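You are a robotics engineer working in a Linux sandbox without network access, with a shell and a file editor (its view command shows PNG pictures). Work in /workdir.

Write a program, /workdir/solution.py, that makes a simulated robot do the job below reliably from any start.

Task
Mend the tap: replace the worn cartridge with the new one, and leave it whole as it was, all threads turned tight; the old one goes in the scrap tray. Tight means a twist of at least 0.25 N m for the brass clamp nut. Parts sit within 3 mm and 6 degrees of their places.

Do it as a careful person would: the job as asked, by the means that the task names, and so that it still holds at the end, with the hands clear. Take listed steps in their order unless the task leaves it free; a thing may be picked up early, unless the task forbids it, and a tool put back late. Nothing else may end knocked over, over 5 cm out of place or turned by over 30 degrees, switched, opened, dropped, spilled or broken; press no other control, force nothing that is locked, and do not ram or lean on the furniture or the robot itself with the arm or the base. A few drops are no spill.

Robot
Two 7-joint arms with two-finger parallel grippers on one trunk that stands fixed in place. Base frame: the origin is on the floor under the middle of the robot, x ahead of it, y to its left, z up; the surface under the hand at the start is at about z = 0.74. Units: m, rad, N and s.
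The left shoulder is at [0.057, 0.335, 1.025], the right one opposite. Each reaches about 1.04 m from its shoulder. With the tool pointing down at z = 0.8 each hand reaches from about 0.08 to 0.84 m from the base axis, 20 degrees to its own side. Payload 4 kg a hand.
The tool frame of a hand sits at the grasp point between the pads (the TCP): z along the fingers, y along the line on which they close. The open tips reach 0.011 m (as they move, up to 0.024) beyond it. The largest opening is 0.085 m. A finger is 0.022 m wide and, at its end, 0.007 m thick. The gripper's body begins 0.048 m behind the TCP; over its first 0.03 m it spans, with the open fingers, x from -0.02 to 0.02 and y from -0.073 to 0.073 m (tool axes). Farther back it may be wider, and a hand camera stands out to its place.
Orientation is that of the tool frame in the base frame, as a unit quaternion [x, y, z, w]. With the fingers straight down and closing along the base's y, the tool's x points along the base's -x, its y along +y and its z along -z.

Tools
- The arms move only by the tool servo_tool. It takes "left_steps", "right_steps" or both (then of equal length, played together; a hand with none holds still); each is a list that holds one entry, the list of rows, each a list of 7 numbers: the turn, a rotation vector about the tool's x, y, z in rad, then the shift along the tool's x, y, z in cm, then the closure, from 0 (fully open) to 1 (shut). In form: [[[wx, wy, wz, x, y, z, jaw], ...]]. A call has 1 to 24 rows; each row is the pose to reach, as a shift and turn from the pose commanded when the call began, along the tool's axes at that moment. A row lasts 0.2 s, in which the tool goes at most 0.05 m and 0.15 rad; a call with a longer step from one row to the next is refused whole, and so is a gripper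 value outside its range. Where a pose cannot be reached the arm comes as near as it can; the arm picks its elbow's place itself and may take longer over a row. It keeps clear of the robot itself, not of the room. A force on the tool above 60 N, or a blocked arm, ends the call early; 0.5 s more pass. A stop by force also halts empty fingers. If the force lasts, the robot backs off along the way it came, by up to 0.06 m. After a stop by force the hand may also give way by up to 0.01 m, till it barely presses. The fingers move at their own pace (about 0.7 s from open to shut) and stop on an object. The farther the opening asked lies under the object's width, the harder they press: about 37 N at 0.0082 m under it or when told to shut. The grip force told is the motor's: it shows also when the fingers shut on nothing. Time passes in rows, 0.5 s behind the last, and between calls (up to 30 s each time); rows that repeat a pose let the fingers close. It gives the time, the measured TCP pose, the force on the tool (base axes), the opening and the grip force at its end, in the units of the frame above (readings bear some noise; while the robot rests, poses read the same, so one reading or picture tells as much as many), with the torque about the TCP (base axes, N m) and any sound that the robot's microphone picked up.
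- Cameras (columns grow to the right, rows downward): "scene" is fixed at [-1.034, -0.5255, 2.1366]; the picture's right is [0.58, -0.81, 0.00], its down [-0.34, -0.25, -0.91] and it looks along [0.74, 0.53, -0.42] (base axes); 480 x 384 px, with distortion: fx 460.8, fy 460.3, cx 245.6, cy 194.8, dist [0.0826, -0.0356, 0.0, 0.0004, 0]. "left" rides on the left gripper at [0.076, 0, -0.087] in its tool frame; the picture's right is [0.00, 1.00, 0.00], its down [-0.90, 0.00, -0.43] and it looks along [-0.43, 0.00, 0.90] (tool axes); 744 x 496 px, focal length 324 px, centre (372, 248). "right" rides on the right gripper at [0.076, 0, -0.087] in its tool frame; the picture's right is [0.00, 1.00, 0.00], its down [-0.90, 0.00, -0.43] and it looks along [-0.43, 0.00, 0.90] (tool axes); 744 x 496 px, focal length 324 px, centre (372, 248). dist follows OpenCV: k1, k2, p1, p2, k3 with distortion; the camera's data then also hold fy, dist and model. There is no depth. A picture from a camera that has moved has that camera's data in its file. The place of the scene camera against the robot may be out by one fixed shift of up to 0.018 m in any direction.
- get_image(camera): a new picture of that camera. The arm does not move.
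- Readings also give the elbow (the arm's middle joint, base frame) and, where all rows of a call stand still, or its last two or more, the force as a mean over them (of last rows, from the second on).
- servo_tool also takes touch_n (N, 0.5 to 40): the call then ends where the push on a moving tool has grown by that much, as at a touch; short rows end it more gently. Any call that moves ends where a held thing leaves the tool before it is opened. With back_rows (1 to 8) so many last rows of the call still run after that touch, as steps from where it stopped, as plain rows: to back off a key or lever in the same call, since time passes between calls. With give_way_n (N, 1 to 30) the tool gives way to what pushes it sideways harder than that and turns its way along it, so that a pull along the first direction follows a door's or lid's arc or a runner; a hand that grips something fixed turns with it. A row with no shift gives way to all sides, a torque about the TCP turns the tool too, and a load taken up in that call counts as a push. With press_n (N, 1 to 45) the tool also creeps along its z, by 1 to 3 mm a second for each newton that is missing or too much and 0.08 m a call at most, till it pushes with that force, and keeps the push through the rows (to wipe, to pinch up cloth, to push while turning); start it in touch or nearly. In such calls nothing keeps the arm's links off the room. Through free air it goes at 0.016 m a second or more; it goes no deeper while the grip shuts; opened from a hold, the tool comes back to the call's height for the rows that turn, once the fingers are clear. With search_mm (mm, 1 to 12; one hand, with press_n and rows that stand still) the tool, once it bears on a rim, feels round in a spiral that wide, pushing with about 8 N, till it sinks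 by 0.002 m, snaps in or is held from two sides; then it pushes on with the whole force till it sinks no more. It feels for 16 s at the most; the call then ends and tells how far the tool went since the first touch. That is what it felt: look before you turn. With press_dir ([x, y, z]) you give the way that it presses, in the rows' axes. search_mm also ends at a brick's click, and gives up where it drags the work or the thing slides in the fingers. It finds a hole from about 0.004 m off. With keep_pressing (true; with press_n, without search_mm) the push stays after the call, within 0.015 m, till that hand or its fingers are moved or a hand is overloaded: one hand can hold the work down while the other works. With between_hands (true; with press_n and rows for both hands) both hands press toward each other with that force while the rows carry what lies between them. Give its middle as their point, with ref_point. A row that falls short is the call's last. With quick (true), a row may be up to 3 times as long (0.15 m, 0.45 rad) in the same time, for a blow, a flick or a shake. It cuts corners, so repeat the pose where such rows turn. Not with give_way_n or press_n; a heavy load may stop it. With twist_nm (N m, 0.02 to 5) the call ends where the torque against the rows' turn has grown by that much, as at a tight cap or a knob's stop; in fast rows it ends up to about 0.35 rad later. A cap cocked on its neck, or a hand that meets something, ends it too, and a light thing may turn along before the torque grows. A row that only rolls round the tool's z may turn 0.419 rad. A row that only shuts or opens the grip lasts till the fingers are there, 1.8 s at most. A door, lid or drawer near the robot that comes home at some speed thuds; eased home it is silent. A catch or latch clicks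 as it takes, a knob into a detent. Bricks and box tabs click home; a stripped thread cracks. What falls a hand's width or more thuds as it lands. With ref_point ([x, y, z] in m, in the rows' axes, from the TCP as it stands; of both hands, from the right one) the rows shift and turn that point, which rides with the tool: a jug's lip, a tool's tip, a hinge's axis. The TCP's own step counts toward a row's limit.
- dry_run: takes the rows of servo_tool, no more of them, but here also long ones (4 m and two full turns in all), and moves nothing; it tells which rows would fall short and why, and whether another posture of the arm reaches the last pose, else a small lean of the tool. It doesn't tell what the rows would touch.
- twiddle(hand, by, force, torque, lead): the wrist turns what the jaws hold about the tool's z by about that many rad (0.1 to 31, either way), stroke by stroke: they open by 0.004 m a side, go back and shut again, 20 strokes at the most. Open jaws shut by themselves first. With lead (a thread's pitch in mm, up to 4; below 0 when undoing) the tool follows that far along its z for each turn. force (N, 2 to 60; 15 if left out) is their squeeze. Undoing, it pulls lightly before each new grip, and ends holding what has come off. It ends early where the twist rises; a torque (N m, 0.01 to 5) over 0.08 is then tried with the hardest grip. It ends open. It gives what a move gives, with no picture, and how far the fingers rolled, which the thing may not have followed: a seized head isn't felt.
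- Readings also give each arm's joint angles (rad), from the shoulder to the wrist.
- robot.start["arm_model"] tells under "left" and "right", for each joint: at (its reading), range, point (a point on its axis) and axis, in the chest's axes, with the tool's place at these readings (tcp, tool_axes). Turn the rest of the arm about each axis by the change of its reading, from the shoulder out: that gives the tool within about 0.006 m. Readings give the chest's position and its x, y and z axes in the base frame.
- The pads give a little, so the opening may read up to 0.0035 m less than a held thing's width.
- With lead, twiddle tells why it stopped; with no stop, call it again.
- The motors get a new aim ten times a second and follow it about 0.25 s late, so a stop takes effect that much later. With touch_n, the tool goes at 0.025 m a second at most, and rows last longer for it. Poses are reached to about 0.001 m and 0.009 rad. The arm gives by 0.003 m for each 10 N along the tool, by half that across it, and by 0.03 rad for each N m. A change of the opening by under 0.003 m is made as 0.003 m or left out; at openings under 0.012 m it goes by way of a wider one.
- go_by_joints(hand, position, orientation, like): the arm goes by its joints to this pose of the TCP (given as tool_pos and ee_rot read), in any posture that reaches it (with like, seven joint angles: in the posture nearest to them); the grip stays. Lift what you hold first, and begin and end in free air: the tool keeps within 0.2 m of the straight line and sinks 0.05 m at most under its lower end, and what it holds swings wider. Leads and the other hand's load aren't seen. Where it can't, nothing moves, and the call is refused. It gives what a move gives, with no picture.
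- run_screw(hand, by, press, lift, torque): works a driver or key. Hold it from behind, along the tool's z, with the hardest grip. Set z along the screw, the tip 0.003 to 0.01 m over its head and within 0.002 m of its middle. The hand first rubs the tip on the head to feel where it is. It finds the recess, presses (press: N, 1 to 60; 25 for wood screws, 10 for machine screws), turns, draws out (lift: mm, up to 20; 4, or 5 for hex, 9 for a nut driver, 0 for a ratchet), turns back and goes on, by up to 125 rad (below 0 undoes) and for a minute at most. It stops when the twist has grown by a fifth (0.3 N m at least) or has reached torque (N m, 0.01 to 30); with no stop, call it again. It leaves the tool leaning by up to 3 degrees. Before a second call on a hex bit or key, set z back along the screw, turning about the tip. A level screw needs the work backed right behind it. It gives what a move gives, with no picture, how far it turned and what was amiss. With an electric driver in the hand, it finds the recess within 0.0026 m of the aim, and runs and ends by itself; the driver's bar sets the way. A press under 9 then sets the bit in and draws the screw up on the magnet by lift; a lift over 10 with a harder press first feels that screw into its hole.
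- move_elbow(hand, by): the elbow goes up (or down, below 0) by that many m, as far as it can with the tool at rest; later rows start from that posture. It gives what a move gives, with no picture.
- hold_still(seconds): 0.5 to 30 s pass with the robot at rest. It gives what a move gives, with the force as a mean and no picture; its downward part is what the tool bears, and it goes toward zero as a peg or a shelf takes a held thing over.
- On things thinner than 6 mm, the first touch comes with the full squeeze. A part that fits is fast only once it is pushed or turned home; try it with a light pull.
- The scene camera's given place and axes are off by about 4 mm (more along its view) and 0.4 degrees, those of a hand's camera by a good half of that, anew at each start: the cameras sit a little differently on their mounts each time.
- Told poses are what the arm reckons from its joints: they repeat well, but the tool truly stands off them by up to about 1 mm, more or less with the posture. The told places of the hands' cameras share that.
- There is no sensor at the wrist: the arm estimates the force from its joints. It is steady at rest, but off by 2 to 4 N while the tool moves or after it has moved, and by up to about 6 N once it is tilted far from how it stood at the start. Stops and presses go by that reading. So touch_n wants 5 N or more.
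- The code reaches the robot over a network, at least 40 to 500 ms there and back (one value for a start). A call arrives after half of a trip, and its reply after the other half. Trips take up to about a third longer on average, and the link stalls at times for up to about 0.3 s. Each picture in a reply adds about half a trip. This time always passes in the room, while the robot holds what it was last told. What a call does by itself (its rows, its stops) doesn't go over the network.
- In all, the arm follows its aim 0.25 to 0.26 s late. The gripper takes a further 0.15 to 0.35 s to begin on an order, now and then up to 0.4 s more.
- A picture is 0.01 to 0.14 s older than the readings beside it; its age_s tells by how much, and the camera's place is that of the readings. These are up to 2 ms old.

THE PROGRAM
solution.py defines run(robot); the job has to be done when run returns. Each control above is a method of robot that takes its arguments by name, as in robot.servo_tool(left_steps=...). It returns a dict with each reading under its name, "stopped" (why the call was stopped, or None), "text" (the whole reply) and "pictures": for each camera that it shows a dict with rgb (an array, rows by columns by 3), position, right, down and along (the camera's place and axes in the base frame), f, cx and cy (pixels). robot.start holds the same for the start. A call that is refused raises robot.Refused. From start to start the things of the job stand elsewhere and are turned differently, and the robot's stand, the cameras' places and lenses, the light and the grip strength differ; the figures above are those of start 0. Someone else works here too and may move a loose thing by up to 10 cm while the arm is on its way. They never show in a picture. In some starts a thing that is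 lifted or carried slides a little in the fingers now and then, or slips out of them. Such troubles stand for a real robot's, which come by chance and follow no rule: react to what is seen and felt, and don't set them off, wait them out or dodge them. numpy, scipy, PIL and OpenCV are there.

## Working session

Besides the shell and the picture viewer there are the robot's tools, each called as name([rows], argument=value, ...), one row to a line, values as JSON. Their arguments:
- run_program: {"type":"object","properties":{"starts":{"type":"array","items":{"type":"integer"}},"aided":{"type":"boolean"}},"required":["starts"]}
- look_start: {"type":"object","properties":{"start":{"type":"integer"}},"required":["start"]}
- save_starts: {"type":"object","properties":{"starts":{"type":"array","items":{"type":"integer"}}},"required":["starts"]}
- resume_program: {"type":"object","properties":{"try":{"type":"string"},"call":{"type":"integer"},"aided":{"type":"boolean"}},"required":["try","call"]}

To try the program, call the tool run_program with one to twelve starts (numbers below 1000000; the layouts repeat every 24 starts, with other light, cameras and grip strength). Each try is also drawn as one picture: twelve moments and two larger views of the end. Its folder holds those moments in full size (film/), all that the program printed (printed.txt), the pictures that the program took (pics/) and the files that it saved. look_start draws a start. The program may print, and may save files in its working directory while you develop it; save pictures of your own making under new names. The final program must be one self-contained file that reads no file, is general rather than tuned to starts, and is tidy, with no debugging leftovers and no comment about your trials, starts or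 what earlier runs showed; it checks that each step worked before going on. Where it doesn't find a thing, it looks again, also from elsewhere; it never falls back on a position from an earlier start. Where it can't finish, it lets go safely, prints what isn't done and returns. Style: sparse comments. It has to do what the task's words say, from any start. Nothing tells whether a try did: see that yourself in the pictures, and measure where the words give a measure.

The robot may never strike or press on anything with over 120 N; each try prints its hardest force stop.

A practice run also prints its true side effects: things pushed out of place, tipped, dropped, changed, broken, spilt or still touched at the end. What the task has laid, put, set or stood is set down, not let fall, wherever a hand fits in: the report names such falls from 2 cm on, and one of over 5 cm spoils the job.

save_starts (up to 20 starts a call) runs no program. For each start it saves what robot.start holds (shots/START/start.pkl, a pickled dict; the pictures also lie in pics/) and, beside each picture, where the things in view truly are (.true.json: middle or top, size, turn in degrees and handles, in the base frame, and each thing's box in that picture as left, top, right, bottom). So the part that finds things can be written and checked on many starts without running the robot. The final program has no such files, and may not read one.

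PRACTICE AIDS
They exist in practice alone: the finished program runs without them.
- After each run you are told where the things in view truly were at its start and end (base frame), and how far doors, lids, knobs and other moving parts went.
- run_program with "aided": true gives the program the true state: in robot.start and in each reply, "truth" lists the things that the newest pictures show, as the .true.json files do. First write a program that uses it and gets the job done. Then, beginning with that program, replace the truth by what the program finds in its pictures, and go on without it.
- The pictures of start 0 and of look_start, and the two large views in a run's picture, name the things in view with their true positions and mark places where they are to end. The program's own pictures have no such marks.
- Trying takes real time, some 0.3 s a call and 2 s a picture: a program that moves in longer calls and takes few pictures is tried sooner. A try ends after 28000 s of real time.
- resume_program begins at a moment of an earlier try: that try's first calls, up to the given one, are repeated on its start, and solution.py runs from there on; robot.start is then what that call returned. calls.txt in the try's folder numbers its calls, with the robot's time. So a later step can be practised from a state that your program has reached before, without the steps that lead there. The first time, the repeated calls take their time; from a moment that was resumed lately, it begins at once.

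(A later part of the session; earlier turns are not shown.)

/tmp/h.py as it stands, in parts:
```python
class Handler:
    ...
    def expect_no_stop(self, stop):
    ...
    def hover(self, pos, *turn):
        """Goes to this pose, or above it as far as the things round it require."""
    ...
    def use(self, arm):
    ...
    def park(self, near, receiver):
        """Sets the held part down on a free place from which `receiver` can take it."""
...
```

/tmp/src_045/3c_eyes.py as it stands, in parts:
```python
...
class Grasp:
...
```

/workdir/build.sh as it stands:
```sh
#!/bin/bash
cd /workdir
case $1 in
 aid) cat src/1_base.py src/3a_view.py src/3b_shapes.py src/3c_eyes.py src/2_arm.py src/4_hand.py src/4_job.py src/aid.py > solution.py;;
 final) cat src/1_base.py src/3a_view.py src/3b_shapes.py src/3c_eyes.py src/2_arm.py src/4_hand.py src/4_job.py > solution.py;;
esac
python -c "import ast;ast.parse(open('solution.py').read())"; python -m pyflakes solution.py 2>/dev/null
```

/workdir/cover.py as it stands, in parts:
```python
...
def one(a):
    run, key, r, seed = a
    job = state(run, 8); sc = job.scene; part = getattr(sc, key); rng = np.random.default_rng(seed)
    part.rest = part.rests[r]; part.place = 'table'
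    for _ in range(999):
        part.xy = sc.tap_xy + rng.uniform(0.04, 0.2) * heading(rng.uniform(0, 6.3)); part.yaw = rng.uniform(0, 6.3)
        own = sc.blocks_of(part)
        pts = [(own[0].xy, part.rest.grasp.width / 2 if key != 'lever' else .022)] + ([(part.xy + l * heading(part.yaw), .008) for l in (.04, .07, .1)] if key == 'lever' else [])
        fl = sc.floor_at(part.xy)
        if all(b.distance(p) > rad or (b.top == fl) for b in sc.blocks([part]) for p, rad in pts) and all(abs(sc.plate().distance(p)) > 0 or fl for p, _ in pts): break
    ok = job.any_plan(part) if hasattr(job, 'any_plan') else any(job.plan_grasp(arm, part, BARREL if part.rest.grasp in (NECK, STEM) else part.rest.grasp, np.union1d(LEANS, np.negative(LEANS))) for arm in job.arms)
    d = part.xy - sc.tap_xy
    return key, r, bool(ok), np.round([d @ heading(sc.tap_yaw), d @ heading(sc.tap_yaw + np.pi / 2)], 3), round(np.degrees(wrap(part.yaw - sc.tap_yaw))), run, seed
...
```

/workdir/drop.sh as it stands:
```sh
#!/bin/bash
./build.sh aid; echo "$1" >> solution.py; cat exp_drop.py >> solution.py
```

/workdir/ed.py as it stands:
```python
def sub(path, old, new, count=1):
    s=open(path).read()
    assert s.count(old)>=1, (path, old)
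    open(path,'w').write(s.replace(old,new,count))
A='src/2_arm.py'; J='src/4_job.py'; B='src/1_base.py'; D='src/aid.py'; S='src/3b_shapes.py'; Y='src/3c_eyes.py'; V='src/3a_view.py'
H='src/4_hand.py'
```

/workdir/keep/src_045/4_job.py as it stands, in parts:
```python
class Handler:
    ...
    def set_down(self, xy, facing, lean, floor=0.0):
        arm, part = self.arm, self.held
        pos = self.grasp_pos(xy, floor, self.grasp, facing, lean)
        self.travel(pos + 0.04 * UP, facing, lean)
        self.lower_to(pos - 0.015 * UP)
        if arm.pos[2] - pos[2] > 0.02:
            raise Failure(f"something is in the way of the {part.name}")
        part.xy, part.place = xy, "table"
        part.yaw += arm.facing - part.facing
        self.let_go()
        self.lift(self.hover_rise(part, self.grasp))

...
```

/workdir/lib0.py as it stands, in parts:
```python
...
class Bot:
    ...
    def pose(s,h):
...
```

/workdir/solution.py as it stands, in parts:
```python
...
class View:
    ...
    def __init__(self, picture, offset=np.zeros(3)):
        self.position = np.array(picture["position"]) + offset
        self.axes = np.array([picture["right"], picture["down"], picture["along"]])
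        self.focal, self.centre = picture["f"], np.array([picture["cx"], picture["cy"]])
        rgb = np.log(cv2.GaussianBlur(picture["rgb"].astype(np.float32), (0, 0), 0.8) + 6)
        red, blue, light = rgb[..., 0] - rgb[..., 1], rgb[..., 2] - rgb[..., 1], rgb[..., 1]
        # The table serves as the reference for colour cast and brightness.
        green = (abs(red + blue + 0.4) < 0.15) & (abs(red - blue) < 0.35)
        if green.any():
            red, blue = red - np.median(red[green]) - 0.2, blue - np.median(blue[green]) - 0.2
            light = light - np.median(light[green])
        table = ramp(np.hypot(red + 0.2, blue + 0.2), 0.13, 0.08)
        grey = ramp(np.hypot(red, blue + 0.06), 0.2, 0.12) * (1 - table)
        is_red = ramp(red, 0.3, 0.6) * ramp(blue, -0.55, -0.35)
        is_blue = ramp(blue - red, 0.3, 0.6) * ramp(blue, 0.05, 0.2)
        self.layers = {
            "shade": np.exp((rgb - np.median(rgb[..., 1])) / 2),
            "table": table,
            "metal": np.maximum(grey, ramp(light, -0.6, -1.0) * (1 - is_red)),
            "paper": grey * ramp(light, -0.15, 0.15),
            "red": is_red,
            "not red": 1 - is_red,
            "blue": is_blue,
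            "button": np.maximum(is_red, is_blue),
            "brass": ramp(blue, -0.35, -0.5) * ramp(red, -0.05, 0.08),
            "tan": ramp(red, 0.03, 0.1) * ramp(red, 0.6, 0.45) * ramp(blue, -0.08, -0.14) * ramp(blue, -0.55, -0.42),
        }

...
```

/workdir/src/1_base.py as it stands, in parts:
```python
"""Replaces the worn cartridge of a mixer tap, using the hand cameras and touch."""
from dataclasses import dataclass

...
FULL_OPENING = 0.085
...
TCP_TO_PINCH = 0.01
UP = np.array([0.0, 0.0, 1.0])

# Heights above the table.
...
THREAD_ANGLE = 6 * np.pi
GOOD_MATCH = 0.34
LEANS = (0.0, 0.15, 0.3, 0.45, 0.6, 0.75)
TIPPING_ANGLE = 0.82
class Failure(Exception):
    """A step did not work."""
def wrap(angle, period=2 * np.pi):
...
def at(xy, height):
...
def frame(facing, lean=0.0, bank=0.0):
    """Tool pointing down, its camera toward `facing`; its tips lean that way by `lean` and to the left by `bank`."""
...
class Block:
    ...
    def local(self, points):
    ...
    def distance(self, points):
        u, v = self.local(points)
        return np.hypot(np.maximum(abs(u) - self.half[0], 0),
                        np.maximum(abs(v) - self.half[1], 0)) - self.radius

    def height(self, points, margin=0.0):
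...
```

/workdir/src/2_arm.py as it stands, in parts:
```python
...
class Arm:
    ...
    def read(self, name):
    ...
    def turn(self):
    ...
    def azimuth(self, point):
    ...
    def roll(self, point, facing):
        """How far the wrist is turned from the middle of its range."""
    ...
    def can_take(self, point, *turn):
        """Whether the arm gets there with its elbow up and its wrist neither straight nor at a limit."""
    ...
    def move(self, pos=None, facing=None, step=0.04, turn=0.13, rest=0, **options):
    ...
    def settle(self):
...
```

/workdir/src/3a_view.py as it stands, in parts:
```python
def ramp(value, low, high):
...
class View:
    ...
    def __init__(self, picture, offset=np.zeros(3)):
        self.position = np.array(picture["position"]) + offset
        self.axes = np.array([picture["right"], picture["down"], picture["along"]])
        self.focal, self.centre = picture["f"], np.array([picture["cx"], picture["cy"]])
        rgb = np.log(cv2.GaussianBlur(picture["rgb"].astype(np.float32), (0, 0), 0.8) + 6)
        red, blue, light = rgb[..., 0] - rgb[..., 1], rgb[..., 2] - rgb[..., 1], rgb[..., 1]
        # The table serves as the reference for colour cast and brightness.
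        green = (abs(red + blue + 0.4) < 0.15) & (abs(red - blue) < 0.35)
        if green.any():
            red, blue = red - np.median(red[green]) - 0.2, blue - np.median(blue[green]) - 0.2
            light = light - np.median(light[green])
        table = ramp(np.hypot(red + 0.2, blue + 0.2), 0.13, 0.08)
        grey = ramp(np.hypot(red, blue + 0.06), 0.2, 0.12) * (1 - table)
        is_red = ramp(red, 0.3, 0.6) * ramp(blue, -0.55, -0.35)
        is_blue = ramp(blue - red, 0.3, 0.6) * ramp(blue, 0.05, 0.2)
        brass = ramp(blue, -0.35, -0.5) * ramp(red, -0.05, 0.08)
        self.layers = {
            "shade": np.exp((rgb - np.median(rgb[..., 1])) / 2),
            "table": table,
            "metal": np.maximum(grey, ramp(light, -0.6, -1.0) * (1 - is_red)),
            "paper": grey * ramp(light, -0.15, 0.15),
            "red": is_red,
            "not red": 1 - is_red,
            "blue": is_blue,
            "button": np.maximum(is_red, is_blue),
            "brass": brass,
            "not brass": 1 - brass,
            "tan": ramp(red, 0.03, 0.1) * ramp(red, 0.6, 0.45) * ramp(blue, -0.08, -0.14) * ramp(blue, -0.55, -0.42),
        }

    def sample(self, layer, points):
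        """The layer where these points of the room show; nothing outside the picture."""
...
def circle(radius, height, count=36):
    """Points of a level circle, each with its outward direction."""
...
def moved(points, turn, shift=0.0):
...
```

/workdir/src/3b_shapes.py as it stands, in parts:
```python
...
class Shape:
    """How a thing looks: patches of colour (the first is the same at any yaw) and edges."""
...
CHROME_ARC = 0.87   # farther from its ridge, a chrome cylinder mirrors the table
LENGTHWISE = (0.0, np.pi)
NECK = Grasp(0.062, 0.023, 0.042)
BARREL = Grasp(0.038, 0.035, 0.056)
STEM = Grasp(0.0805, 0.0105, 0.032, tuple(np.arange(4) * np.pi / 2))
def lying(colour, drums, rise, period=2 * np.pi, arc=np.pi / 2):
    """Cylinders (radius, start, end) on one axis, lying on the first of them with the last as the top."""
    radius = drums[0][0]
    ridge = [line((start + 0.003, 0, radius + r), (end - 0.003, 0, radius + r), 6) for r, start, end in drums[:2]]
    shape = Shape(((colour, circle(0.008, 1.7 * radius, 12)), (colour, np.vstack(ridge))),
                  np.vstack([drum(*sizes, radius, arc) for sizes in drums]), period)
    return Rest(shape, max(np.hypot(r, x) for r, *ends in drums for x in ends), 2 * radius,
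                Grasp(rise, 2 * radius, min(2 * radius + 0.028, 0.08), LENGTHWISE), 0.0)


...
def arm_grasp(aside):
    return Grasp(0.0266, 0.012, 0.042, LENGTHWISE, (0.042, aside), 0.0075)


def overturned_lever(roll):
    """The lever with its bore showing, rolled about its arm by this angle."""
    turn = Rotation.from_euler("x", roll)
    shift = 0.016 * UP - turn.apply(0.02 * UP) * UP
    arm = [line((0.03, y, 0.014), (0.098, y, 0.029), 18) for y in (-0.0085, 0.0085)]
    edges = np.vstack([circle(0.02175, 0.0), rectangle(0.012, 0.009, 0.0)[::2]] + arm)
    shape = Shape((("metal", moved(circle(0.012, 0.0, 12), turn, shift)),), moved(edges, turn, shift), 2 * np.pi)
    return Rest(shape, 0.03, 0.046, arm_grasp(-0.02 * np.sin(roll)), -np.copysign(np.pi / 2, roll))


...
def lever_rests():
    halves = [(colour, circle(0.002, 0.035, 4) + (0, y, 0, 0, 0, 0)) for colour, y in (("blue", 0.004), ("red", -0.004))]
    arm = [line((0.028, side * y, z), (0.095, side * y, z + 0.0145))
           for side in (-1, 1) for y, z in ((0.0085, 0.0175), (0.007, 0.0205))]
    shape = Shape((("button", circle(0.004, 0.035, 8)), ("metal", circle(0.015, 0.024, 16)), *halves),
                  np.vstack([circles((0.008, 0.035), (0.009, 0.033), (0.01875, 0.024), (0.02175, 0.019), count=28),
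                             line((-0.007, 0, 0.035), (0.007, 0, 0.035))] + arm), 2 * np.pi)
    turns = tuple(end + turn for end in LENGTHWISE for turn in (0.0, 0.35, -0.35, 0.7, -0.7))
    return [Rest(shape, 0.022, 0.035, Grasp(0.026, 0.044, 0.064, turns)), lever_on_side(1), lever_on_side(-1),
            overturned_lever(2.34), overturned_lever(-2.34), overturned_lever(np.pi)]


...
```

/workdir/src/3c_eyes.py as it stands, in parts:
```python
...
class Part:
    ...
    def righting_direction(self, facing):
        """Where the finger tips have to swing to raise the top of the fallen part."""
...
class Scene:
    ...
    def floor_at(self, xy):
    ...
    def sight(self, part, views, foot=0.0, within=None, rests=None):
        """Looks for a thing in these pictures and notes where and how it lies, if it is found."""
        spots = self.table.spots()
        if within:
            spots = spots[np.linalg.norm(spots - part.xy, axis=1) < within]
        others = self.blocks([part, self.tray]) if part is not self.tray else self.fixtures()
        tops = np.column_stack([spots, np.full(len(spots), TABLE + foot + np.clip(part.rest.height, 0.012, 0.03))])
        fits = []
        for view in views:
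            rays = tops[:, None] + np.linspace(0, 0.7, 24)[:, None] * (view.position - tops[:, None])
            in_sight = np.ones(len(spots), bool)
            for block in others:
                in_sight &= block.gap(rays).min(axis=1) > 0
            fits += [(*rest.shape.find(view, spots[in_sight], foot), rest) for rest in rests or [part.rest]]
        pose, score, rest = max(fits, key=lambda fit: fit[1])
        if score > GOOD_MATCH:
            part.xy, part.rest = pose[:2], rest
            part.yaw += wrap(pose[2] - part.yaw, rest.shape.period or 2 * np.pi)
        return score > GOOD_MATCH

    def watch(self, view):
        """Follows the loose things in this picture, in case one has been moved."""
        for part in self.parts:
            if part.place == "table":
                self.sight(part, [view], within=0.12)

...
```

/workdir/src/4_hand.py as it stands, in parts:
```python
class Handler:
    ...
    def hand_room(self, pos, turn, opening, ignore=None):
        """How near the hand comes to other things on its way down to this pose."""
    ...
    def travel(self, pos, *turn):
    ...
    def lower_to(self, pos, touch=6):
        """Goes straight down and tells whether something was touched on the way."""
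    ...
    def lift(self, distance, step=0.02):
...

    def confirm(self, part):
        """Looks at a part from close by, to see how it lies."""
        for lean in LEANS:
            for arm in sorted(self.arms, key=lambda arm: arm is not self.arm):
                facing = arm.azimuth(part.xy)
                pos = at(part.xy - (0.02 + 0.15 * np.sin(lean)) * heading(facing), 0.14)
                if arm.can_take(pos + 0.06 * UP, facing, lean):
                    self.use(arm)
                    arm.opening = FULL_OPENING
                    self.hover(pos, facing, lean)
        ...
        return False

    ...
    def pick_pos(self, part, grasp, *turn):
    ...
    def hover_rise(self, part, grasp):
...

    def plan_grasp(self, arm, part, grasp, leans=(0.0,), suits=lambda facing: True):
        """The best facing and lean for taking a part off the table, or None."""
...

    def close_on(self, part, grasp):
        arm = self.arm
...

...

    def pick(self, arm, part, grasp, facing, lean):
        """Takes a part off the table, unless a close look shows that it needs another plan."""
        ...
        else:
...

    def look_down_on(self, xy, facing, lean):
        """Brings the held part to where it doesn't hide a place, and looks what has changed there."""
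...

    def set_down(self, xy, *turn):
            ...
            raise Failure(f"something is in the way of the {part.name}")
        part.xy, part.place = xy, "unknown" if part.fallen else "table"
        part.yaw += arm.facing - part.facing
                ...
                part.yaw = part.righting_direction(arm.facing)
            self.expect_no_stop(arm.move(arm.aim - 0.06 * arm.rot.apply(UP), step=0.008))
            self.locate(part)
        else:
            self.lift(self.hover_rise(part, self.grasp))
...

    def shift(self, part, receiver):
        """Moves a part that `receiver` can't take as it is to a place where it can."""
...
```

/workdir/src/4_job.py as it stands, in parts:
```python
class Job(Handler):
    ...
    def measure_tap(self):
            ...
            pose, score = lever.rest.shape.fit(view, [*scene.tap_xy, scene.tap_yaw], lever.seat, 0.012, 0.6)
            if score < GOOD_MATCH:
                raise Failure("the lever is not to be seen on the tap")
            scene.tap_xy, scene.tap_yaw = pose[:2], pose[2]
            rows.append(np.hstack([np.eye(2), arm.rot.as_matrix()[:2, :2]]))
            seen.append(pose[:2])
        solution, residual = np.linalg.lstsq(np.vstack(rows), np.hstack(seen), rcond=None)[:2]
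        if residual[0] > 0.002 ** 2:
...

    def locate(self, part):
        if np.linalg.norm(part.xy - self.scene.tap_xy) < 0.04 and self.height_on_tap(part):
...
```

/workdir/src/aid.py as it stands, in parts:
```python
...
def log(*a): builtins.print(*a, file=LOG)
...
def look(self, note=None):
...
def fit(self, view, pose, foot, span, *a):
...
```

```bash
cd /workdir && cp -r src keep/src_046 && python - <<'E'
from ed import *
sub(B,"from dataclasses import dataclass","from dataclasses import dataclass, replace")
sub(B,"GOOD_MATCH = 0.34\n","GOOD_MATCH = 0.32\nSURE_MATCH = 0.5\n")
sub(B,"UP = np.array([0.0, 0.0, 1.0])\n","CAMERA = np.array([0.076, 0.0, -0.087])\nUP = np.array([0.0, 0.0, 1.0])\n")
sub(S,"LENGTHWISE = (0.0, np.pi)\n","LENGTHWISE = (0.0, np.pi)\nASLANT = tuple(end + turn for end in LENGTHWISE for turn in (0.0, 0.3, -0.3, 0.6, -0.6))\n")
sub(S,"min(2 * radius + 0.028, 0.08), LENGTHWISE), 0.0)","min(2 * radius + 0.028, 0.08), ASLANT), 0.0)")
sub(S,"Grasp(0.0266, 0.012, 0.042, LENGTHWISE,","Grasp(0.0266, 0.012, 0.042, ASLANT,")
sub(S,"    turns = tuple(end + turn for end in LENGTHWISE for turn in (0.0, 0.35, -0.35, 0.7, -0.7))\n","")
sub(S,"Grasp(0.026, 0.044, 0.064, turns))","Grasp(0.026, 0.044, 0.064, ASLANT))")
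sub(Y,'''"""Looks for a thing in these pictures and notes where and how it lies, if it is found."""''','''"""Looks for a thing in these pictures and notes where and how it lies; returns the match, 0 if it isn't found."""''')
sub(Y,'''        if score > GOOD_MATCH:
            part.xy, part.rest = pose[:2], rest
            part.yaw += wrap(pose[2] - part.yaw, rest.shape.period or 2 * np.pi)
        return score > GOOD_MATCH
''','''        if score < GOOD_MATCH:
            return 0.0
        part.xy, part.rest = pose[:2], rest
        part.yaw += wrap(pose[2] - part.yaw, rest.shape.period or 2 * np.pi)
        return score
''')
sub(Y,'''            if part.place == "table":
                self.sight''','''            if part.place == "table" and not part.fallen:
                self.sight''')
s=open(H).read()
a=s.index("    def confirm(self, part):"); b=s.index("    def locate(self, part):")
s=s[:a]+'''    def look_from_above(self, xy):
        """A picture from straight above this place, or None if no hand gets there."""
        for aside in (0.0, 1.5, -1.5):
            for lean in sorted(LEANS, key=lambda lean: abs(lean - 0.3)):
                for arm in sorted(self.arms, key=lambda arm: arm is not self.arm):
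                    facing = arm.azimuth(xy) + aside
                    pos = at(xy, 0.23) - frame(facing, lean).apply(CAMERA)
                    if arm.can_take(pos + 0.06 * UP, facing, lean):
                        self.use(arm)
                        arm.opening = FULL_OPENING
                        self.hover(pos, facing, lean)
                        return arm.look()
        return None

    def confirm(self, part):
        """Looks at a part from close by, if need be also from the sides, to see how it lies."""
        views, match = [], 0.0
        for shift in ((0.0, 0.0), (0.0, 0.09), (0.0, -0.09), (-0.09, 0.0)):
            view = self.look_from_above(part.xy + shift)
            if view:
                views.append(view)
                expected = part.xy
                match = self.scene.sight(part, views, self.scene.floor_at(part.xy), 0.07, part.rests)
                if match > SURE_MATCH and np.linalg.norm(part.xy - expected) < 0.04:
                    break
        return match > 0

'''+s[b:]
open(H,'w').write(s)
E
grep -n "def sight" -A22 src/3c_eyes.py | head -5; python bench.py '046*' 2>&1 | tail -30
```

```text
120:    def sight(self, part, views, foot=0.0, within=None, rests=None):
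121-        """Looks for a thing in these pictures and notes where and how it lies; returns the match, 0 if it isn't found."""
122-        spots = self.table.spots()
123-        if within:
124-            spots = spots[np.linalg.norm(spots - part.xy, axis=1) < within]
lever  r0 far  n  27 score [0.   0.48 0.56] wrong [0.5  0.58] lost   1 low   1 err [   2.2    7.1 1000. ] 0.9s
lever  r0 near n  72 score [0.   0.51 0.61] wrong [0.47 0.58] lost   2 low   2 err [   1.6    3.1 1000. ] 0.9s
lever  r3 far  n  13 score [0.33 0.34 0.36] wrong [0.42 0.43] lost  13 low   0 err [22.9 29.2 29.5] 0.7s
lever  r3 near n   4 score [0.38 0.39 0.4 ] wrong [0.37 0.38] lost   0 low   0 err [15.9 17.3 17.5] 0.8s
new    r0 far  n  35 score [0.41 0.43 0.48] wrong [0.31 0.42] lost   0 low   0 err [2.5 5.9 7.3] 0.3s
new    r0 near n  32 score [0.37 0.42 0.51] wrong [0.26 0.38] lost   0 low   0 err [1.6 4.  4.8] 0.3s
new    r1 far  n  23 score [0.44 0.44 0.48] wrong [0.25 0.36] lost   0 low   0 err [1.7 6.  6.2] 0.3s
new    r1 near n  22 score [0.5  0.51 0.56] wrong [0.3  0.35] lost   0 low   0 err [1.2 2.4 2.5] 0.3s
nut    r0 far  n   1 score [0.66 0.66 0.66] wrong [0.35 0.35] lost   0 low   0 err [4.7 4.7 4.7] 0.3s
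nut    r0 near n  10 score [0.61 0.62 0.65] wrong [0.33 0.44] lost   0 low   0 err [1.4 2.7 2.8] 0.2s
nut    r1 far  n  24 score [0.57 0.58 0.66] wrong [0.51 0.56] lost   0 low   0 err [1.9 9.2 9.4] 0.3s
nut    r1 near n  15 score [0.61 0.65 0.7 ] wrong [0.47 0.56] lost   0 low   0 err [1.9 2.9 3.1] 0.3s
nut    r2 far  n  11 score [0.35 0.35 0.39] wrong [0.25 0.35] lost   0 low   0 err [ 4.6 11.6 12.9] 0.2s
nut    r2 near n  18 score [0.36 0.42 0.48] wrong [0.26 0.39] lost   0 low   0 err [ 2.8 10.  14.9] 0.2s
ring   r0 far  n  52 score [0.62 0.64 0.68] wrong [0. 0.] lost   0 low   0 err [1.3 4.2 5.6] 0.0s
ring   r0 near n  33 score [0.69 0.69 0.74] wrong [0. 0.] lost   0 low   0 err [1.5 4.5 6.4] 0.0s
shroud r0 far  n  12 score [0.4  0.49 0.66] wrong [0.38 0.57] lost   0 low   0 err [2.1 4.5 5.2] 0.3s
shroud r0 near n  33 score [0.51 0.52 0.65] wrong [0.39 0.5 ] lost   0 low   0 err [1.7 3.8 5.2] 0.3s
shroud r2 far  n  43 score [0.46 0.48 0.57] wrong [0.31 0.4 ] lost   0 low   0 err [ 5.9 15.6 17.5] 0.3s
shroud r2 near n  37 score [0.5  0.51 0.58] wrong [0.25 0.35] lost   0 low   0 err [3.1 7.2 7.4] 0.3s
tray   r0 far  n  53 score [0.48 0.56 0.64] wrong [0. 0.] lost   0 low   0 err [ 2.8 12.2 12.3] 0.2s
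tray   r0 near n  30 score [0.2  0.22 0.56] wrong [0. 0.] lost   0 low   4 err [ 1.8 11.8 12.8] 0.2s
worn   r0 far  n  45 score [0.33 0.33 0.39] wrong [0.32 0.45] lost   6 low   0 err [ 4.5 10.  11.8] 0.3s
worn   r0 near n  17 score [0.32 0.36 0.45] wrong [0.3  0.37] lost   0 low   0 err [3.  6.5 6.7] 0.3s
```

```bash
cd /workdir && python - <<'E'
from ed import *
sub(V,'''            "not red": 1 - is_red,
''','')
sub(V,'''            "not brass": 1 - brass,
''','')
sub(V,'''        brass = ramp(blue, -0.35, -0.5) * ramp(red, -0.05, 0.08)
''','')
sub(V,'''            "brass": brass,
''','''            "brass": ramp(blue, -0.35, -0.5) * ramp(red, -0.05, 0.08),
''')
sub(V,'''-0.55, -0.42),
        }
''','''-0.55, -0.42),
        }
        self.layers.update({f"not {name}": 1 - self.layers[name] for name in ("red", "button", "brass")})
''')
sub(S,'''    shape = Shape((("metal", moved(circle(0.012, 0.0, 12), turn, shift)),), moved(edges, turn, shift), 2 * np.pi)
''','''    patches = (("metal", circle(0.012, 0.0, 12)), ("not button", circle(0.002, 0.0, 6)))
    shape = Shape(tuple((layer, moved(points, turn, shift)) for layer, points in patches), moved(edges, turn, shift), 2 * np.pi)
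''')
s=open(H).read()
a=s.index("    def plan_grasp("); b=s.index("    def close_on(")
s=s[:a]+'''    def plan_grasp(self, arm, part, grasp, leans=(0.0,), suits=lambda facing: True, margin=0.004):
        """The best facing and lean for taking a part off the table, or None."""
        facings = part.yaw + np.array(grasp.turns) if grasp.turns else arm.azimuth(part.xy) + np.arange(-5, 6) * 0.4
        options = []
        for facing in filter(suits, facings):
            if any(abs(wrap(facing - other, np.pi)) < 0.2 for other in part.blocked):
                continue
            askew = abs(wrap(facing - part.yaw, np.pi / 2)) * bool(grasp.turns)
            cost = 0.0002 * abs(arm.roll(part.xy, facing)) + (0.03 if part.fallen else 0.003) * askew
            # A fallen part is taken with the tips swung back, so that they can swing far forward.
            wanted = -LEANS[-1] * np.cos(part.righting_direction(facing) - facing) * part.fallen
            for lean in leans:
                pos = self.pick_pos(part, grasp, facing, lean)
                if arm.can_take(pos, facing, lean) and arm.can_take(pos + 0.08 * UP, facing, max(lean, 0)):
                    room = self.hand_room(pos, (facing, lean), grasp.opening, part)
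                    if room > margin:
                        options.append((min(room, 0.015) - cost - 0.02 * abs(lean - wanted), facing, lean))
        return max(options)[1:] if options else None

'''+s[b:]
a=s.index("    def pick(self"); b=s.index("    def look_down_on(")
s=s[:a]+'''    def aim_at(self, part, grasp, facing, lean):
        """Corrects a plan by a close look; returns the facing, or None if the part needs another plan."""
        above = self.hover_rise(part, grasp) * UP
        self.hover(self.pick_pos(part, grasp, facing, max(lean, 0)) + above, facing, max(lean, 0))
        pose, score = part.rest.shape.fit(self.arm.look(), [*part.xy, part.yaw], self.scene.floor_at(part.xy), 0.012, 0.8)
        if score < GOOD_MATCH:
            part.place = "unknown"
            raise Failure(f"the {part.name} is not where it was")
        turned = wrap(pose[2] - part.yaw, np.pi / 2) * bool(grasp.turns)
        moved_by = np.linalg.norm(pose[:2] - part.xy)
        part.xy, part.yaw, facing = pose[:2], pose[2], self.arm.facing + turned
        room = self.hand_room(self.pick_pos(part, grasp, facing, lean), (facing, lean), grasp.opening, part)
        return facing if abs(turned) < 0.2 and (room > 0.003 or moved_by < 0.001) else None

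    def pick(self, arm, part, grasp, facing, lean):
        """Takes a part off the table, unless a close look shows that it needs another plan."""
        self.use(arm)
        arm.opening = grasp.opening
        if not part.fallen:
            facing = self.aim_at(part, grasp, facing, lean)
            if facing is None:
                return
        pos = self.pick_pos(part, grasp, facing, lean)
        self.travel(pos + self.hover_rise(part, grasp) * UP, facing, lean)
        arm.settle()
        if part is self.scene.ring:
            self.lower_to(pos - 0.008 * UP)
        elif self.lower_to(pos, touch=8) and arm.pos[2] > pos[2] + 0.004:
            part.blocked.append(facing)
            raise Failure(f"the fingers came down on something beside the {part.name}")
        self.close_on(part, grasp)
        if part.fallen and grasp.turns:
            part.yaw += wrap(arm.facing - part.yaw, np.pi)
        part.place, part.blocked = "hand", []
        self.lift(0.025)

'''+s[b:]
open(H,'w').write(s)
E
sed -n '/def set_down/,$p' src/4_hand.py | head -5 >/dev/null; grep -n "def route" -A16 src/4_hand.py >/dev/null
```

```text
(no output)
```

```bash
cd /workdir && python - <<'E'
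from ed import *
sub(B,'''        u, v = self.local(points)
        return np.hypot(np.maximum(abs(u) - self.half[0], 0),
                        np.maximum(abs(v) - self.half[1], 0)) - self.radius
''','''        u, v = (abs(offset) - half for offset, half in zip(self.local(points), self.half))
        return np.hypot(np.maximum(u, 0), np.maximum(v, 0)) + np.minimum(np.maximum(u, v), 0) - self.radius
''')
s=open(H).read()
a=s.index("    def aim_at(self"); b=s.index("    def look_down_on(")
s=s[:a]+'''    def take_aim(self, part, grasp):
        """Centres the hand over a part by a close look; tells whether the planned grasp is still good."""
        arm = self.arm
        pose, score = part.rest.shape.fit(arm.look(), [*part.xy, part.yaw], self.scene.floor_at(part.xy), 0.012, 0.8)
        if score < GOOD_MATCH:
            part.place = "unknown"
            raise Failure(f"the {part.name} is not where it was")
        turned, moved_by = wrap(pose[2] - part.yaw, np.pi / 2) * bool(grasp.turns), np.linalg.norm(pose[:2] - part.xy)
        part.xy, part.yaw, turn = pose[:2], pose[2], (arm.facing + turned, arm.lean)
        pos = self.pick_pos(part, grasp, *turn)
        if abs(turned) > 0.2 or moved_by > 0.002 and self.hand_room(pos, turn, grasp.opening, part) < 0.003:
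            return False
        self.expect_no_stop(arm.move(np.append(pos[:2], arm.aim[2]), turn[0]))
        return True

    def pick(self, arm, part, grasp, facing, lean):
        """Takes a part off the table, unless a close look shows that it needs another plan."""
        self.use(arm)
        arm.opening = grasp.opening
        above = self.pick_pos(part, grasp, facing, lean) + self.hover_rise(part, grasp) * UP
        if part.fallen or lean < 0:
            self.hover(above, facing, lean)
        else:
            self.travel(above, facing, lean)
            if not self.take_aim(part, grasp):
                return
        arm.settle()
        pos, part.place = self.pick_pos(part, grasp, *arm.turn), "unknown"
        self.lower_to(pos - 0.008 * UP * (part is self.scene.ring), touch=6 if part is self.scene.ring else 8)
        if arm.pos[2] > pos[2] + 0.005:
            part.blocked.append(arm.facing)
            raise Failure(f"the fingers came down on something beside the {part.name}")
        self.close_on(part, grasp)
        if part.fallen and grasp.turns:
            part.yaw += wrap(arm.facing - part.yaw, np.pi)
        part.place, part.blocked = "hand", []
        self.lift(0.025)

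'''+s[b:]
a=s.index("    def shift(self"); 
s=s[:a]+'''    def plan_shift(self, part, receiver):
        """Any way of taking a part, as (arm, grasp, facing, lean); a tight one only if there is no other."""
        wide = BARREL if part.rest.grasp in (NECK, STEM) else part.rest.grasp
        narrow = replace(wide, opening=(wide.width + wide.opening) / 2)
        for grasp, margin in ((wide, 0.004), (narrow, 0.002), (narrow, -0.004)):
            for arm in sorted(self.arms, key=lambda arm: arm is not receiver):
                plan = self.plan_grasp(arm, part, grasp, np.union1d(LEANS, np.negative(LEANS)), margin=margin)
                if plan:
                    return arm, grasp, *plan
        return None

    def shift(self, part, receiver):
        """Moves a part that `receiver` can't take as it is, or else its neighbour, to a better place."""
        loose = [other for other in self.scene.parts if other.place == "table" and other.rest.grasp]
        for other in sorted(loose, key=lambda other: np.linalg.norm(other.xy - part.xy)):
            plan = np.linalg.norm(other.xy - part.xy) < 0.12 and self.plan_shift(other, receiver)
            if plan:
                arm, grasp, facing, lean = plan
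                self.pick(arm, other, grasp, facing, lean)
                return self.held and self.park(other.xy, arm if other.fallen else receiver)
        part.place, part.blocked = "unknown", []
        raise Failure(f"the {part.name} is out of reach")

    def fetch(self, arm, part, lean=0.0, suits=lambda facing: True):
        for _ in range(8):
            if part.fallen:
                self.locate(part)
            plan = not part.fallen and self.plan_grasp(arm, part, part.rest.grasp, (lean,), suits)
            if plan:
                self.pick(arm, part, part.rest.grasp, *plan)
            else:
                self.shift(part, arm)
            if self.held:
                return
        raise Failure(f"the {part.name} can't be gripped")

'''
open(H,'w').write(s)
sub(H,'''part.xy, part.place = xy, "unknown" if part.fallen else "table"''','''part.xy, part.place = xy, "table"''')
sub(H,'''step=0.008))
            self.locate(part)
''','''step=0.008))
''')
s=open('cover.py').read()
s=s.replace("ok = job.any_plan(part) if hasattr(job, 'any_plan') else any(job.plan_grasp(arm, part, BARREL if part.rest.grasp in (NECK, STEM) else part.rest.grasp, np.union1d(LEANS, np.negative(LEANS))) for arm in job.arms)","ok = job.plan_shift(part, job.worker)\n    if not ok:\n        for o in sc.parts:\n            if o is not part and o.rest.grasp and o.place == 'table' and np.linalg.norm(o.xy - part.xy) < 0.12: o.place = 'x'\n        ok = job.plan_shift(part, job.worker)")
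open('cover.py','w').write(s)
E
time python cover.py 20
```

```text
lever 0 0.99 (-175,30,127)
lever 1 0.97 (130,-49,79) (138,-30,102)
lever 3 1.00 
shroud 0 1.00 
shroud 2 0.99 (-175,30,127)
nut 0 1.00 
nut 2 0.99 (-175,30,127)
ring 0 1.00 
new 0 0.99 (49,-25,-162)
new 1 1.00 
real	0m46.437s
user	1m29.626s
sys	0m0.315s
```

```bash
cd /workdir && ./drop.sh "SEED=1; WHICH=['lever']*6; RANGE=(0.1,0.22); TILT=0.9; HIGH=(0.07,0.15)"
```

```text
(no output)
```

run_program(starts=[1,6,11,14], aided=true)

```text
start 1: the program ran to its end; ended at 523 s after 270 calls; force stops 0; side effects: none; picture: runs/047_start1/film.png
truly, at the start (base frame, m): new cartridge middle [0.434, 0.189, 0.777], turned 77.0 degrees; chrome shroud middle [0.645, 0.2, 0.87], turned -90.0 degrees; tap lever middle [0.606, 0.2, 0.908], turned -90.0 degrees; hot and cold button middle [0.645, 0.2, 0.92], turned -90.0 degrees; scrap tray top [0.518, -0.04, 0.744], turned -171.0 degrees; scrap tray middle [0.518, -0.04, 0.754], turned -171.0 degrees
truly, at the end (base frame, m): new cartridge middle [0.434, 0.189, 0.777], turned 77.0 degrees; brass clamp nut middle [0.463, 0.304, 0.754], turned -135.0 degrees; chrome shroud middle [0.475, 0.1, 0.76], turned -107.0 degrees; tap lever middle [0.544, 0.016, 0.774], turned -139.0 degrees; hot and cold button middle [0.52, 0.037, 0.748], turned -139.0 degrees; worn cartridge middle [0.52, -0.039, 0.78], turned -116.0 degrees; scrap tray top [0.519, -0.041, 0.744], turned -171.0 degrees; scrap tray middle [0.519, -0.041, 0.754], turned -171.0 degrees
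lever t18>0 19c ; lever t90>0 35c ; lever t157>156 39c thing beside the lever; lever:nofetch; lever:nofetch; lever:nofetch

start 6: the program ran to its end; ended at 1089 s after 480 calls; force stops 0; side effects: none; picture: runs/047_start6/film.png
truly, at the start (base frame, m): new cartridge middle [0.78, 0.204, 0.777], turned 133.0 degrees; chrome shroud middle [0.645, 0.25, 0.87], turned -90.0 degrees; tap lever middle [0.606, 0.25, 0.908], turned -90.0 degrees; hot and cold button middle [0.645, 0.25, 0.92], turned -90.0 degrees; scrap tray top [0.528, 0.077, 0.744], turned 116.0 degrees; scrap tray middle [0.528, 0.077, 0.754], turned 116.0 degrees
truly, at the end (base frame, m): new cartridge middle [0.78, 0.204, 0.777], turned 133.0 degrees; red thrust ring middle [0.418, 0.101, 0.742], turned -100.0 degrees; brass clamp nut middle [0.461, 0.327, 0.754], turned -143.0 degrees; chrome shroud middle [0.466, 0.511, 0.76], turned -30.0 degrees; tap lever middle [0.521, 0.447, 0.758], turned -97.0 degrees; worn cartridge middle [0.527, 0.077, 0.78], turned -110.0 degrees; scrap tray top [0.528, 0.077, 0.744], turned 116.0 degrees; tap leaflet middle [0.834, 0.517, 0.873], turned -80.0 degrees
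lever t90>0 50c ; lever t0>0 15c ; lever t0>0 15c ; lever t90>0 90c ; lever t134>0 60c ; lever t134>134 48c  lever is out of reach

start 11: the program ran to its end; ended at 567 s after 278 calls; force stops 0; side effects: none; picture: runs/047_start11/film.png
truly, at the start (base frame, m): new cartridge middle [0.457, -0.135, 0.777], turned -127.0 degrees; chrome shroud middle [0.555, -0.1, 0.87], turned 90.0 degrees; tap lever middle [0.594, -0.1, 0.908], turned 90.0 degrees; hot and cold button middle [0.555, -0.1, 0.92], turned 90.0 degrees; scrap tray top [0.65, 0.119, 0.744], turned 43.0 degrees; tap leaflet middle [0.411, -0.428, 0.873], turned 74.0 degrees; scrap tray middle [0.65, 0.119, 0.754], turned 43.0 degrees
truly, at the end (base frame, m): new cartridge middle [0.437, 0.038, 0.777], turned -39.0 degrees; red thrust ring middle [0.305, -0.14, 0.742], turned 127.0 degrees; brass clamp nut middle [0.653, -0.249, 0.754], turned 20.0 degrees; chrome shroud middle [0.377, -0.057, 0.76], turned 106.0 degrees; tap lever middle [0.74, -0.227, 0.757], turned 63.0 degrees; hot and cold button middle [0.768, -0.198, 0.762], turned 63.0 degrees; worn cartridge middle [0.651, 0.121, 0.781], turned 103.0 degrees; scrap tray top [0.65, 0.119, 0.744], turned 43.0 degrees; tap leaflet middle [0.411, -0.428, 0.873], turned 74.0 degrees; scrap tray middle [0.65, 0.119, 0.754], turned 43.0 degrees
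lever t0>0 17c ; lever t90>90 97c 0 mm, not on the lever; lever:nofetch; lever:nofetch; lever:nofetch; lever:nofetch

start 14: the program ran to its end; ended at 1078 s after 501 calls; force stops 0; side effects: none; picture: runs/047_start14/film.png
truly, at the start (base frame, m): new cartridge middle [0.559, -0.057, 0.777], turned 154.0 degrees; chrome shroud middle [0.695, 0.1, 0.87], turned -90.0 degrees; tap lever middle [0.656, 0.1, 0.908], turned -90.0 degrees; hot and cold button middle [0.695, 0.1, 0.92], turned -90.0 degrees; scrap tray top [0.604, -0.217, 0.744], turned -82.0 degrees
truly, at the end (base frame, m): new cartridge middle [0.613, -0.095, 0.777], turned 163.0 degrees; red thrust ring middle [0.642, 0.352, 0.742], turned -97.0 degrees; brass clamp nut middle [0.499, 0.147, 0.754], turned -147.0 degrees; chrome shroud middle [0.531, 0.053, 0.76], turned -106.0 degrees; tap lever middle [0.636, 0.193, 0.757], turned -158.0 degrees; worn cartridge middle [0.601, -0.213, 0.781], turned -119.0 degrees; scrap tray top [0.604, -0.217, 0.744], turned -82.0 degrees; tap leaflet middle [0.845, 0.417, 0.873], turned -92.0 degrees
lever t90>0 35c ; lever t0>0 47c ; lever t134>0 34c ; lever t0>0 55c ; lever t134>0 37c ; lever t0>90 83c  lever is out of reach
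```

```bash
cd /workdir; cat > recn.sh <<'E'
#!/bin/bash
# recn.sh run n [lines] : n-th recovery section, condensed
awk -v n=$2 '/^== drop/{if(p)exit} /^== recover/{c++; if(c==n)p=1} p' runs/$1/log.txt | grep -E "^==|!!|sight lever|sight shroud|sight nut|sight new|sight ring|fit |\*\*|TOUCH|OOR|force|close_on|pic " | grep -v -E "sight (scrap|worn)|s0.00" | sed -E 's/ e[0-9.]+ j/ j/; s/ F [-0-9 ]+ T[-0-9.]+//; s/^ +//' | uniq | cut -c1-135 | head -${3:-40}
E
chmod +x recn.sh; ./recn.sh 047_start1 3; echo; ./recn.sh 047_start11 2 60
```

```text
== recover lever |tap leve 540 16 z733 y-146 t157
pic p37 look_from_above 
sight lever 0.654728 r5 y-62 s0.65 [514.  53.] JUMP |d cold b 520 41 z739 y-146 t157
pic p38 look_from_above 
sight lever 0.654728 r5 y-62 s0.65 [514.  53.]  |d cold b 520 41 z739 y-146 t157
pic p39 look_from_above 
sight lever 0.6240059 r5 y-54 s0.62 [517.  49.]  |d cold b 520 41 z739 y-146 t157
462 shift/pick/lower_to l 541.7 16.6 792.2 f-0.950 w27.2 g0 j0.2,0.7,0.2 TOUCH 
!! retry: the fingers came down on something beside the lever
pic p40 look_from_above 
sight lever 0.4458117 r5 y-57 s0.45 [532.  29.] JUMP |d cold b 521 41 z739 y-146 t158
pic p41 look_from_above 
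sight lever 0.6420016 r5 y-60 s0.64 [517.  51.] JUMP |d cold b 521 41 z739 y-146 t158
pic p42 look_from_above 
sight lever 0.42306852 r2 y-154 s0.42 [547.  20.] JUMP |d cold b 521 41 z739 y-146 t158
pic p43 look_from_above 
sight lever 0.66076714 r5 y-61 s0.66 [517.  51.] JUMP |d cold b 521 41 z739 y-146 t158
pic p44 look_from_above 
sight lever 0.66076714 r5 y-61 s0.66 [517.  51.]  |d cold b 521 41 z739 y-146 t158
** changed |tap leve 540 15 z733 y-146 t158 -> |tap leve 541 15 z739 y-145 t164
487 shift/pick/lower_to l 537.5 10.7 800.2 f-1.364 w27.2 g0 j0.3,1.1,0.5 TOUCH 
!! retry: the fingers came down on something beside the lever
** changed |tap leve 541 15 z739 y-145 t164 -> |tap leve 543 16 z732 y-140 t157
pic p45 look_from_above 
sight lever 0.62784046 r5 y-49 s0.63 [515.  49.]  |d cold b 520 39 z739 y-140 t157
pic p46 look_from_above 
sight lever 0.62164503 r5 y-49 s0.62 [514.  49.]  |d cold b 520 39 z739 y-140 t157
** changed |tap leve 543 16 z732 y-140 t157 -> |tap leve 543 16 z743 y-140 t168
500 shift/pick/lower_to l 543.1 17.6 798.1 f-0.251 w27.2 g0 j0.0,0.9,-0.3 TOUCH 
!! retry: the fingers came down on something beside the lever
** changed |tap leve 543 16 z743 y-140 t168 -> |tap leve 543 16 z730 y-142 t153
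pic p47 look_from_above 
sight lever 0.58979255 r5 y-49 s0.59 [515.  50.]  |d cold b 519 36 z738 y-142 t153
pic p48 look_from_above 
sight lever 0.5760616 r5 y-49 s0.58 [515.  49.]  |d cold b 519 36 z738 y-142 t153
514 shift/pick/lower_to l 542.6 17.7 791.2 f-1.160 w26.9 g0 j0.3,0.9,0.4 TOUCH 
!! retry: the fingers came down on something beside the lever
== result lever t157>156 39c thing beside the lever

== recover lever |tap leve 740 -227 z727 y63 t90
pic p25 look_from_above 
sight lever 0.0  s0.27 |d cold b 768 -198 z752 y63 t90
pic p26 look_from_above 
sight lever 0.45693383 r1 y162 s0.46 [ 668. -117.] JUMP |d cold b 768 -198 z752 y63 t90
pic p27 look_from_above 
sight lever 0.45693383 r1 y162 s0.46 [ 668. -117.]  |d cold b 768 -198 z752 y63 t90
pic p28 look_from_above 
sight lever 0.45693383 r1 y162 s0.46 [ 668. -117.]  |d cold b 768 -198 z752 y63 t90
pic p29 look_from_above 
sight lever 0.3574845 r2 y176 s0.36 [ 608. -118.] JUMP |d cold b 768 -198 z752 y63 t90
pic p30 look_from_above 
sight lever 0.49572837 r1 y-7 s0.50 [ 572. -114.] JUMP |d cold b 768 -198 z752 y63 t90
pic p31 look_from_above 
sight lever 0.49572837 r1 y-7 s0.50 [ 572. -114.]  |d cold b 768 -198 z752 y63 t90
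pic p32 look_from_above 
sight lever 0.49572837 r1 y-7 s0.50 [ 572. -114.]  |d cold b 768 -198 z752 y63 t90
pic p33 take_aim 
fit new cartridge [ 459.3 -135.1] 53.2 s0.51 |new cart 457 -135 z740 y-127 t0
394 ick/close_on/set_opening r 458.0 -134.2 779.7 f-0.740 w34.6 g50 j-0.2,0.5,-1.1  
pic p34 look_down_on 
sight shroud 0.0  s0.24 |chrome s 377 -57 z740 y106 t0
sight ring 0.52671975  s0.53 [ 310. -134.]  |d thrust 305 -140 z740 y127 t0
405 park/set_down/lower_to r 437.2 39.1 779.9 f0.777 w34.6 g51 j-0.0,0.5,0.0 TOUCH |new cart 437 38 z740 y-39 t0
pic p35 look_at_tap 
pic p36 look_from_above 
sight lever 0.4007688 r2 y13 s0.40 [592. -77.] JUMP |d cold b 768 -198 z752 y63 t90
pic p37 look_from_above 
sight lever 0.41530153 r4 y-119 s0.42 [594. -73.]  |d cold b 768 -198 z752 y63 t90
pic p38 look_from_above 
sight lever 0.41530153 r4 y-119 s0.42 [594. -73.]  |d cold b 768 -198 z752 y63 t90
pic p39 look_from_above 
sight lever 0.41530153 r4 y-119 s0.42 [594. -73.]  |d cold b 768 -198 z752 y63 t90
!! retry: the lever is out of reach
pic p40 look_from_above 
sight lever 0.37259477 r2 y-101 s0.37 [ 597. -136.] JUMP |d cold b 768 -198 z752 y63 t90
pic p41 look_from_above 
sight lever 0.3898865 r2 y2 s0.39 [570. -80.] JUMP |d cold b 768 -198 z752 y63 t90
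pic p42 look_from_above 
sight lever 0.3898865 r2 y2 s0.39 [570. -80.]  |d cold b 768 -198 z752 y63 t90
pic p43 look_from_above 
sight lever 0.3898865 r2 y2 s0.39 [570. -80.]  |d cold b 768 -198 z752 y63 t90
pic p44 look_at_tap 
pic p45 look_from_above 
sight lever 0.33658212 r1 y-16 s0.34 [602. -80.] JUMP |d cold b 768 -198 z752 y63 t90
pic p46 look_from_above 
sight lever 0.3969826 r2 y-93 s0.40 [603. -72.]  |d cold b 768 -198 z752 y63 t90
pic p47 look_from_above 
sight lever 0.3969826 r2 y-93 s0.40 [603. -72.]  |d cold b 768 -198 z752 y63 t90
pic p48 look_from_above 
sight lever 0.3969826 r2 y-93 s0.40 [603. -72.]  |d cold b 768 -198 z752 y63 t90
!! retry: the lever is out of reach
pic p49 look_from_above 
sight lever 0.39285666 r1 y-177 s0.39 [ 599. -130.] JUMP |d cold b 768 -198 z752 y63 t90
pic p50 look_from_above 
sight lever 0.4134553 r2 y-102 s0.41 [ 603. -140.]  |d cold b 768 -198 z752 y63 t90
pic p51 look_from_above 
sight lever 0.4134553 r2 y-102 s0.41 [ 603. -140.]  |d cold b 768 -198 z752 y63 t90
pic p52 look_from_above 
sight lever 0.4134553 r2 y-102 s0.41 [ 603. -140.]  |d cold b 768 -198 z752 y63 t90
```

```bash
cd /workdir && python mont.py v/a.png 3 0.62 0,0,744,496 runs/047_start11/p2[4569].png runs/047_start11/p3[06].png runs/047_start1/p3[79].png runs/047_start1/p43.png; ./recn.sh 047_start6 4 | grep -v pic; ./recn.sh 047_start6 6| grep -v pic; ./recn.sh 047_start14 6| grep -v pic
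```

```text
== recover lever |tap leve 619 370 z727 y-150 t90
sight lever 0.0  s0.28 |d cold b 579 361 z752 y-150 t90
sight lever 0.40121627 r2 y132 s0.40 [454. 296.] JUMP |d cold b 579 361 z752 y-150 t90
sight lever 0.40121627 r2 y132 s0.40 [454. 296.]  |d cold b 579 361 z752 y-150 t90
sight lever 0.0 r2 y132 s0.27 |d cold b 579 361 z752 y-150 t90
sight lever 0.39234227 r2 y69 s0.39 [459. 311.] JUMP |d cold b 579 361 z752 y-150 t90
sight lever 0.39234227 r2 y69 s0.39 [459. 311.]  |d cold b 579 361 z752 y-150 t90
!! retry: the fingers came down on something beside the lever
sight lever 0.0 r2 y69 s0.30 |d cold b 579 361 z752 y-150 t90
sight lever 0.0 r2 y69 s0.30 |d cold b 579 361 z752 y-150 t90
sight lever 0.0 r2 y69 s0.30 |d cold b 579 361 z752 y-150 t90
sight lever 0.5233679 r1 y30 s0.52 [588. 345.] JUMP |d cold b 579 361 z752 y-150 t90
sight lever 0.6061052 r1 y30 s0.61 [588. 346.]  |d cold b 579 361 z752 y-150 t90
sight lever 0.59700257 r1 y30 s0.60 [587. 346.]  |d cold b 579 361 z752 y-150 t90
695 ick/close_on/set_opening l 619.5 373.7 767.0 f0.514 w6.9 g50 j-0.2,0.9,-0.3  
** slid tap lever [-38.  -16.5   5.5] 91 178 -> [-38.2 -16.7   5.2] 91 -179
sight nut 0.6203456  s0.62 [461. 326.]  |ass clam 461 327 z740 y-143 t0
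sight ring 0.6495683  s0.65 [442. 215.]  |d thrust 441 216 z740 y-117 t0
** slid tap lever [-38.2 -16.7   5.2] 91 -179 -> [-37.9 -16.6   4.3] 45 99
708 park/set_down/lower_to l 378.2 405.5 767.4 f0.066 w6.9 g51 j0.8,0.7,-1.2 TOUCH |tap leve 376 410 z718 y104 t46
** changed |tap leve 376 410 z718 y104 t46 -> |tap leve 372 410 z740 y122 t0
sight lever 0.65689284  s0.66 [340. 389.] JUMP |d cold b 338 389 z764 y122 t0
== recover lever |tap leve 521 447 z730 y-97 t134
sight lever 0.0  s0.28 |d cold b 481 443 z739 y-96 t134
sight lever 0.0  s0.30 |d cold b 481 443 z739 y-96 t134
sight lever 0.3238364 r1 y127 s0.32 [567. 416.] JUMP |d cold b 481 443 z739 y-96 t134
sight lever 0.3238364 r1 y127 s0.32 [567. 416.]  |d cold b 481 443 z739 y-96 t134
sight lever 0.0 r1 y127 s0.31 |d cold b 481 443 z739 y-96 t134
sight lever 0.0 r1 y127 s0.31 |d cold b 481 443 z739 y-96 t134
sight lever 0.32353297 r1 y114 s0.32 [497. 416.] JUMP |d cold b 481 443 z739 y-96 t134
sight lever 0.53282785 r3 y-6 s0.53 [483. 464.] JUMP |d cold b 481 443 z739 y-96 t134
!! retry: the lever is out of reach
sight lever 0.46549025 r3 y-5 s0.47 [483. 464.]  |d cold b 481 443 z739 y-96 t134
sight lever 0.5695932 r3 y-6 s0.57 [483. 464.]  |d cold b 481 443 z739 y-96 t134
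sight lever 0.4667852 r3 y-5 s0.47 [484. 464.]  |d cold b 481 443 z739 y-96 t134
sight lever 0.56953484 r3 y-5 s0.57 [482. 464.]  |d cold b 481 443 z739 y-96 t134
!! retry: the lever is out of reach
sight lever 0.43626723 r3 y-8 s0.44 [484. 464.]  |d cold b 481 443 z739 y-96 t134
sight lever 0.5786632 r3 y-6 s0.58 [483. 464.]  |d cold b 481 443 z739 y-96 t134
sight lever 0.45687982 r3 y-5 s0.46 [483. 463.]  |d cold b 481 443 z739 y-96 t134
sight lever 0.54637605 r3 y-5 s0.55 [483. 464.]  |d cold b 481 443 z739 y-96 t134
!! retry: the lever is out of reach
sight lever 0.46439585 r3 y-5 s0.46 [484. 464.]  |d cold b 481 443 z739 y-96 t134
sight lever 0.5730272 r3 y-7 s0.57 [483. 465.]  |d cold b 481 443 z739 y-96 t134
== recover lever |tap leve 681 244 z740 y146 t0
sight lever 0.5461382 r2 y-6 s0.55 [638. 120.] JUMP |d cold b 659 212 z764 y146 t0
sight lever 0.5372261 r2 y-7 s0.54 [639. 119.]  |d cold b 659 212 z764 y146 t0
sight lever 0.4591615 r1 y-27 s0.46 [689.  62.] JUMP |d cold b 659 212 z764 y146 t0
sight lever 0.5138887 r2 y-5 s0.51 [700.  60.]  |d cold b 659 212 z764 y146 t0
!! retry: the lever is out of reach
sight lever 0.405005 r2 y-175 s0.41 [709.  86.] JUMP |d cold b 659 212 z764 y146 t0
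sight lever 0.405005 r2 y-175 s0.41 [709.  86.]  |d cold b 659 212 z764 y146 t0
sight lever 0.405005 r2 y-175 s0.41 [709.  86.]  |d cold b 659 212 z764 y146 t0
sight lever 0.405005 r2 y-175 s0.41 [709.  86.]  |d cold b 659 212 z764 y146 t0
sight lever 0.32517383 r2 y92 s0.33 [704.  55.] JUMP |d cold b 659 212 z764 y146 t0
sight lever 0.32517383 r2 y92 s0.33 [704.  55.]  |d cold b 659 212 z764 y146 t0
sight lever 0.38326594 r2 y116 s0.38 [690.  74.] JUMP |d cold b 659 212 z764 y146 t0
sight lever 0.38326594 r2 y116 s0.38 [690.  74.]  |d cold b 659 212 z764 y146 t0
!! retry: the lever is out of reach
sight lever 0.33471578 r1 y160 s0.33 [673.  82.] JUMP |d cold b 659 212 z764 y146 t0
sight lever 0.35564318 r1 y-176 s0.36 [662. 120.] JUMP |d cold b 659 212 z764 y146 t0
sight lever 0.46451735 r4 y55 s0.46 [663. 192.] JUMP |d cold b 659 212 z764 y146 t0
sight lever 0.70788133  s0.71 [657. 212.] JUMP |d cold b 659 212 z764 y146 t0
fit lever [658.3 212.6] -214.0 s0.61 |d cold b 659 212 z764 y146 t0
978 ick/close_on/set_opening l 658.4 212.4 765.9 f1.275 w43.5 g40 j-0.4,1.0,-1.2  
```

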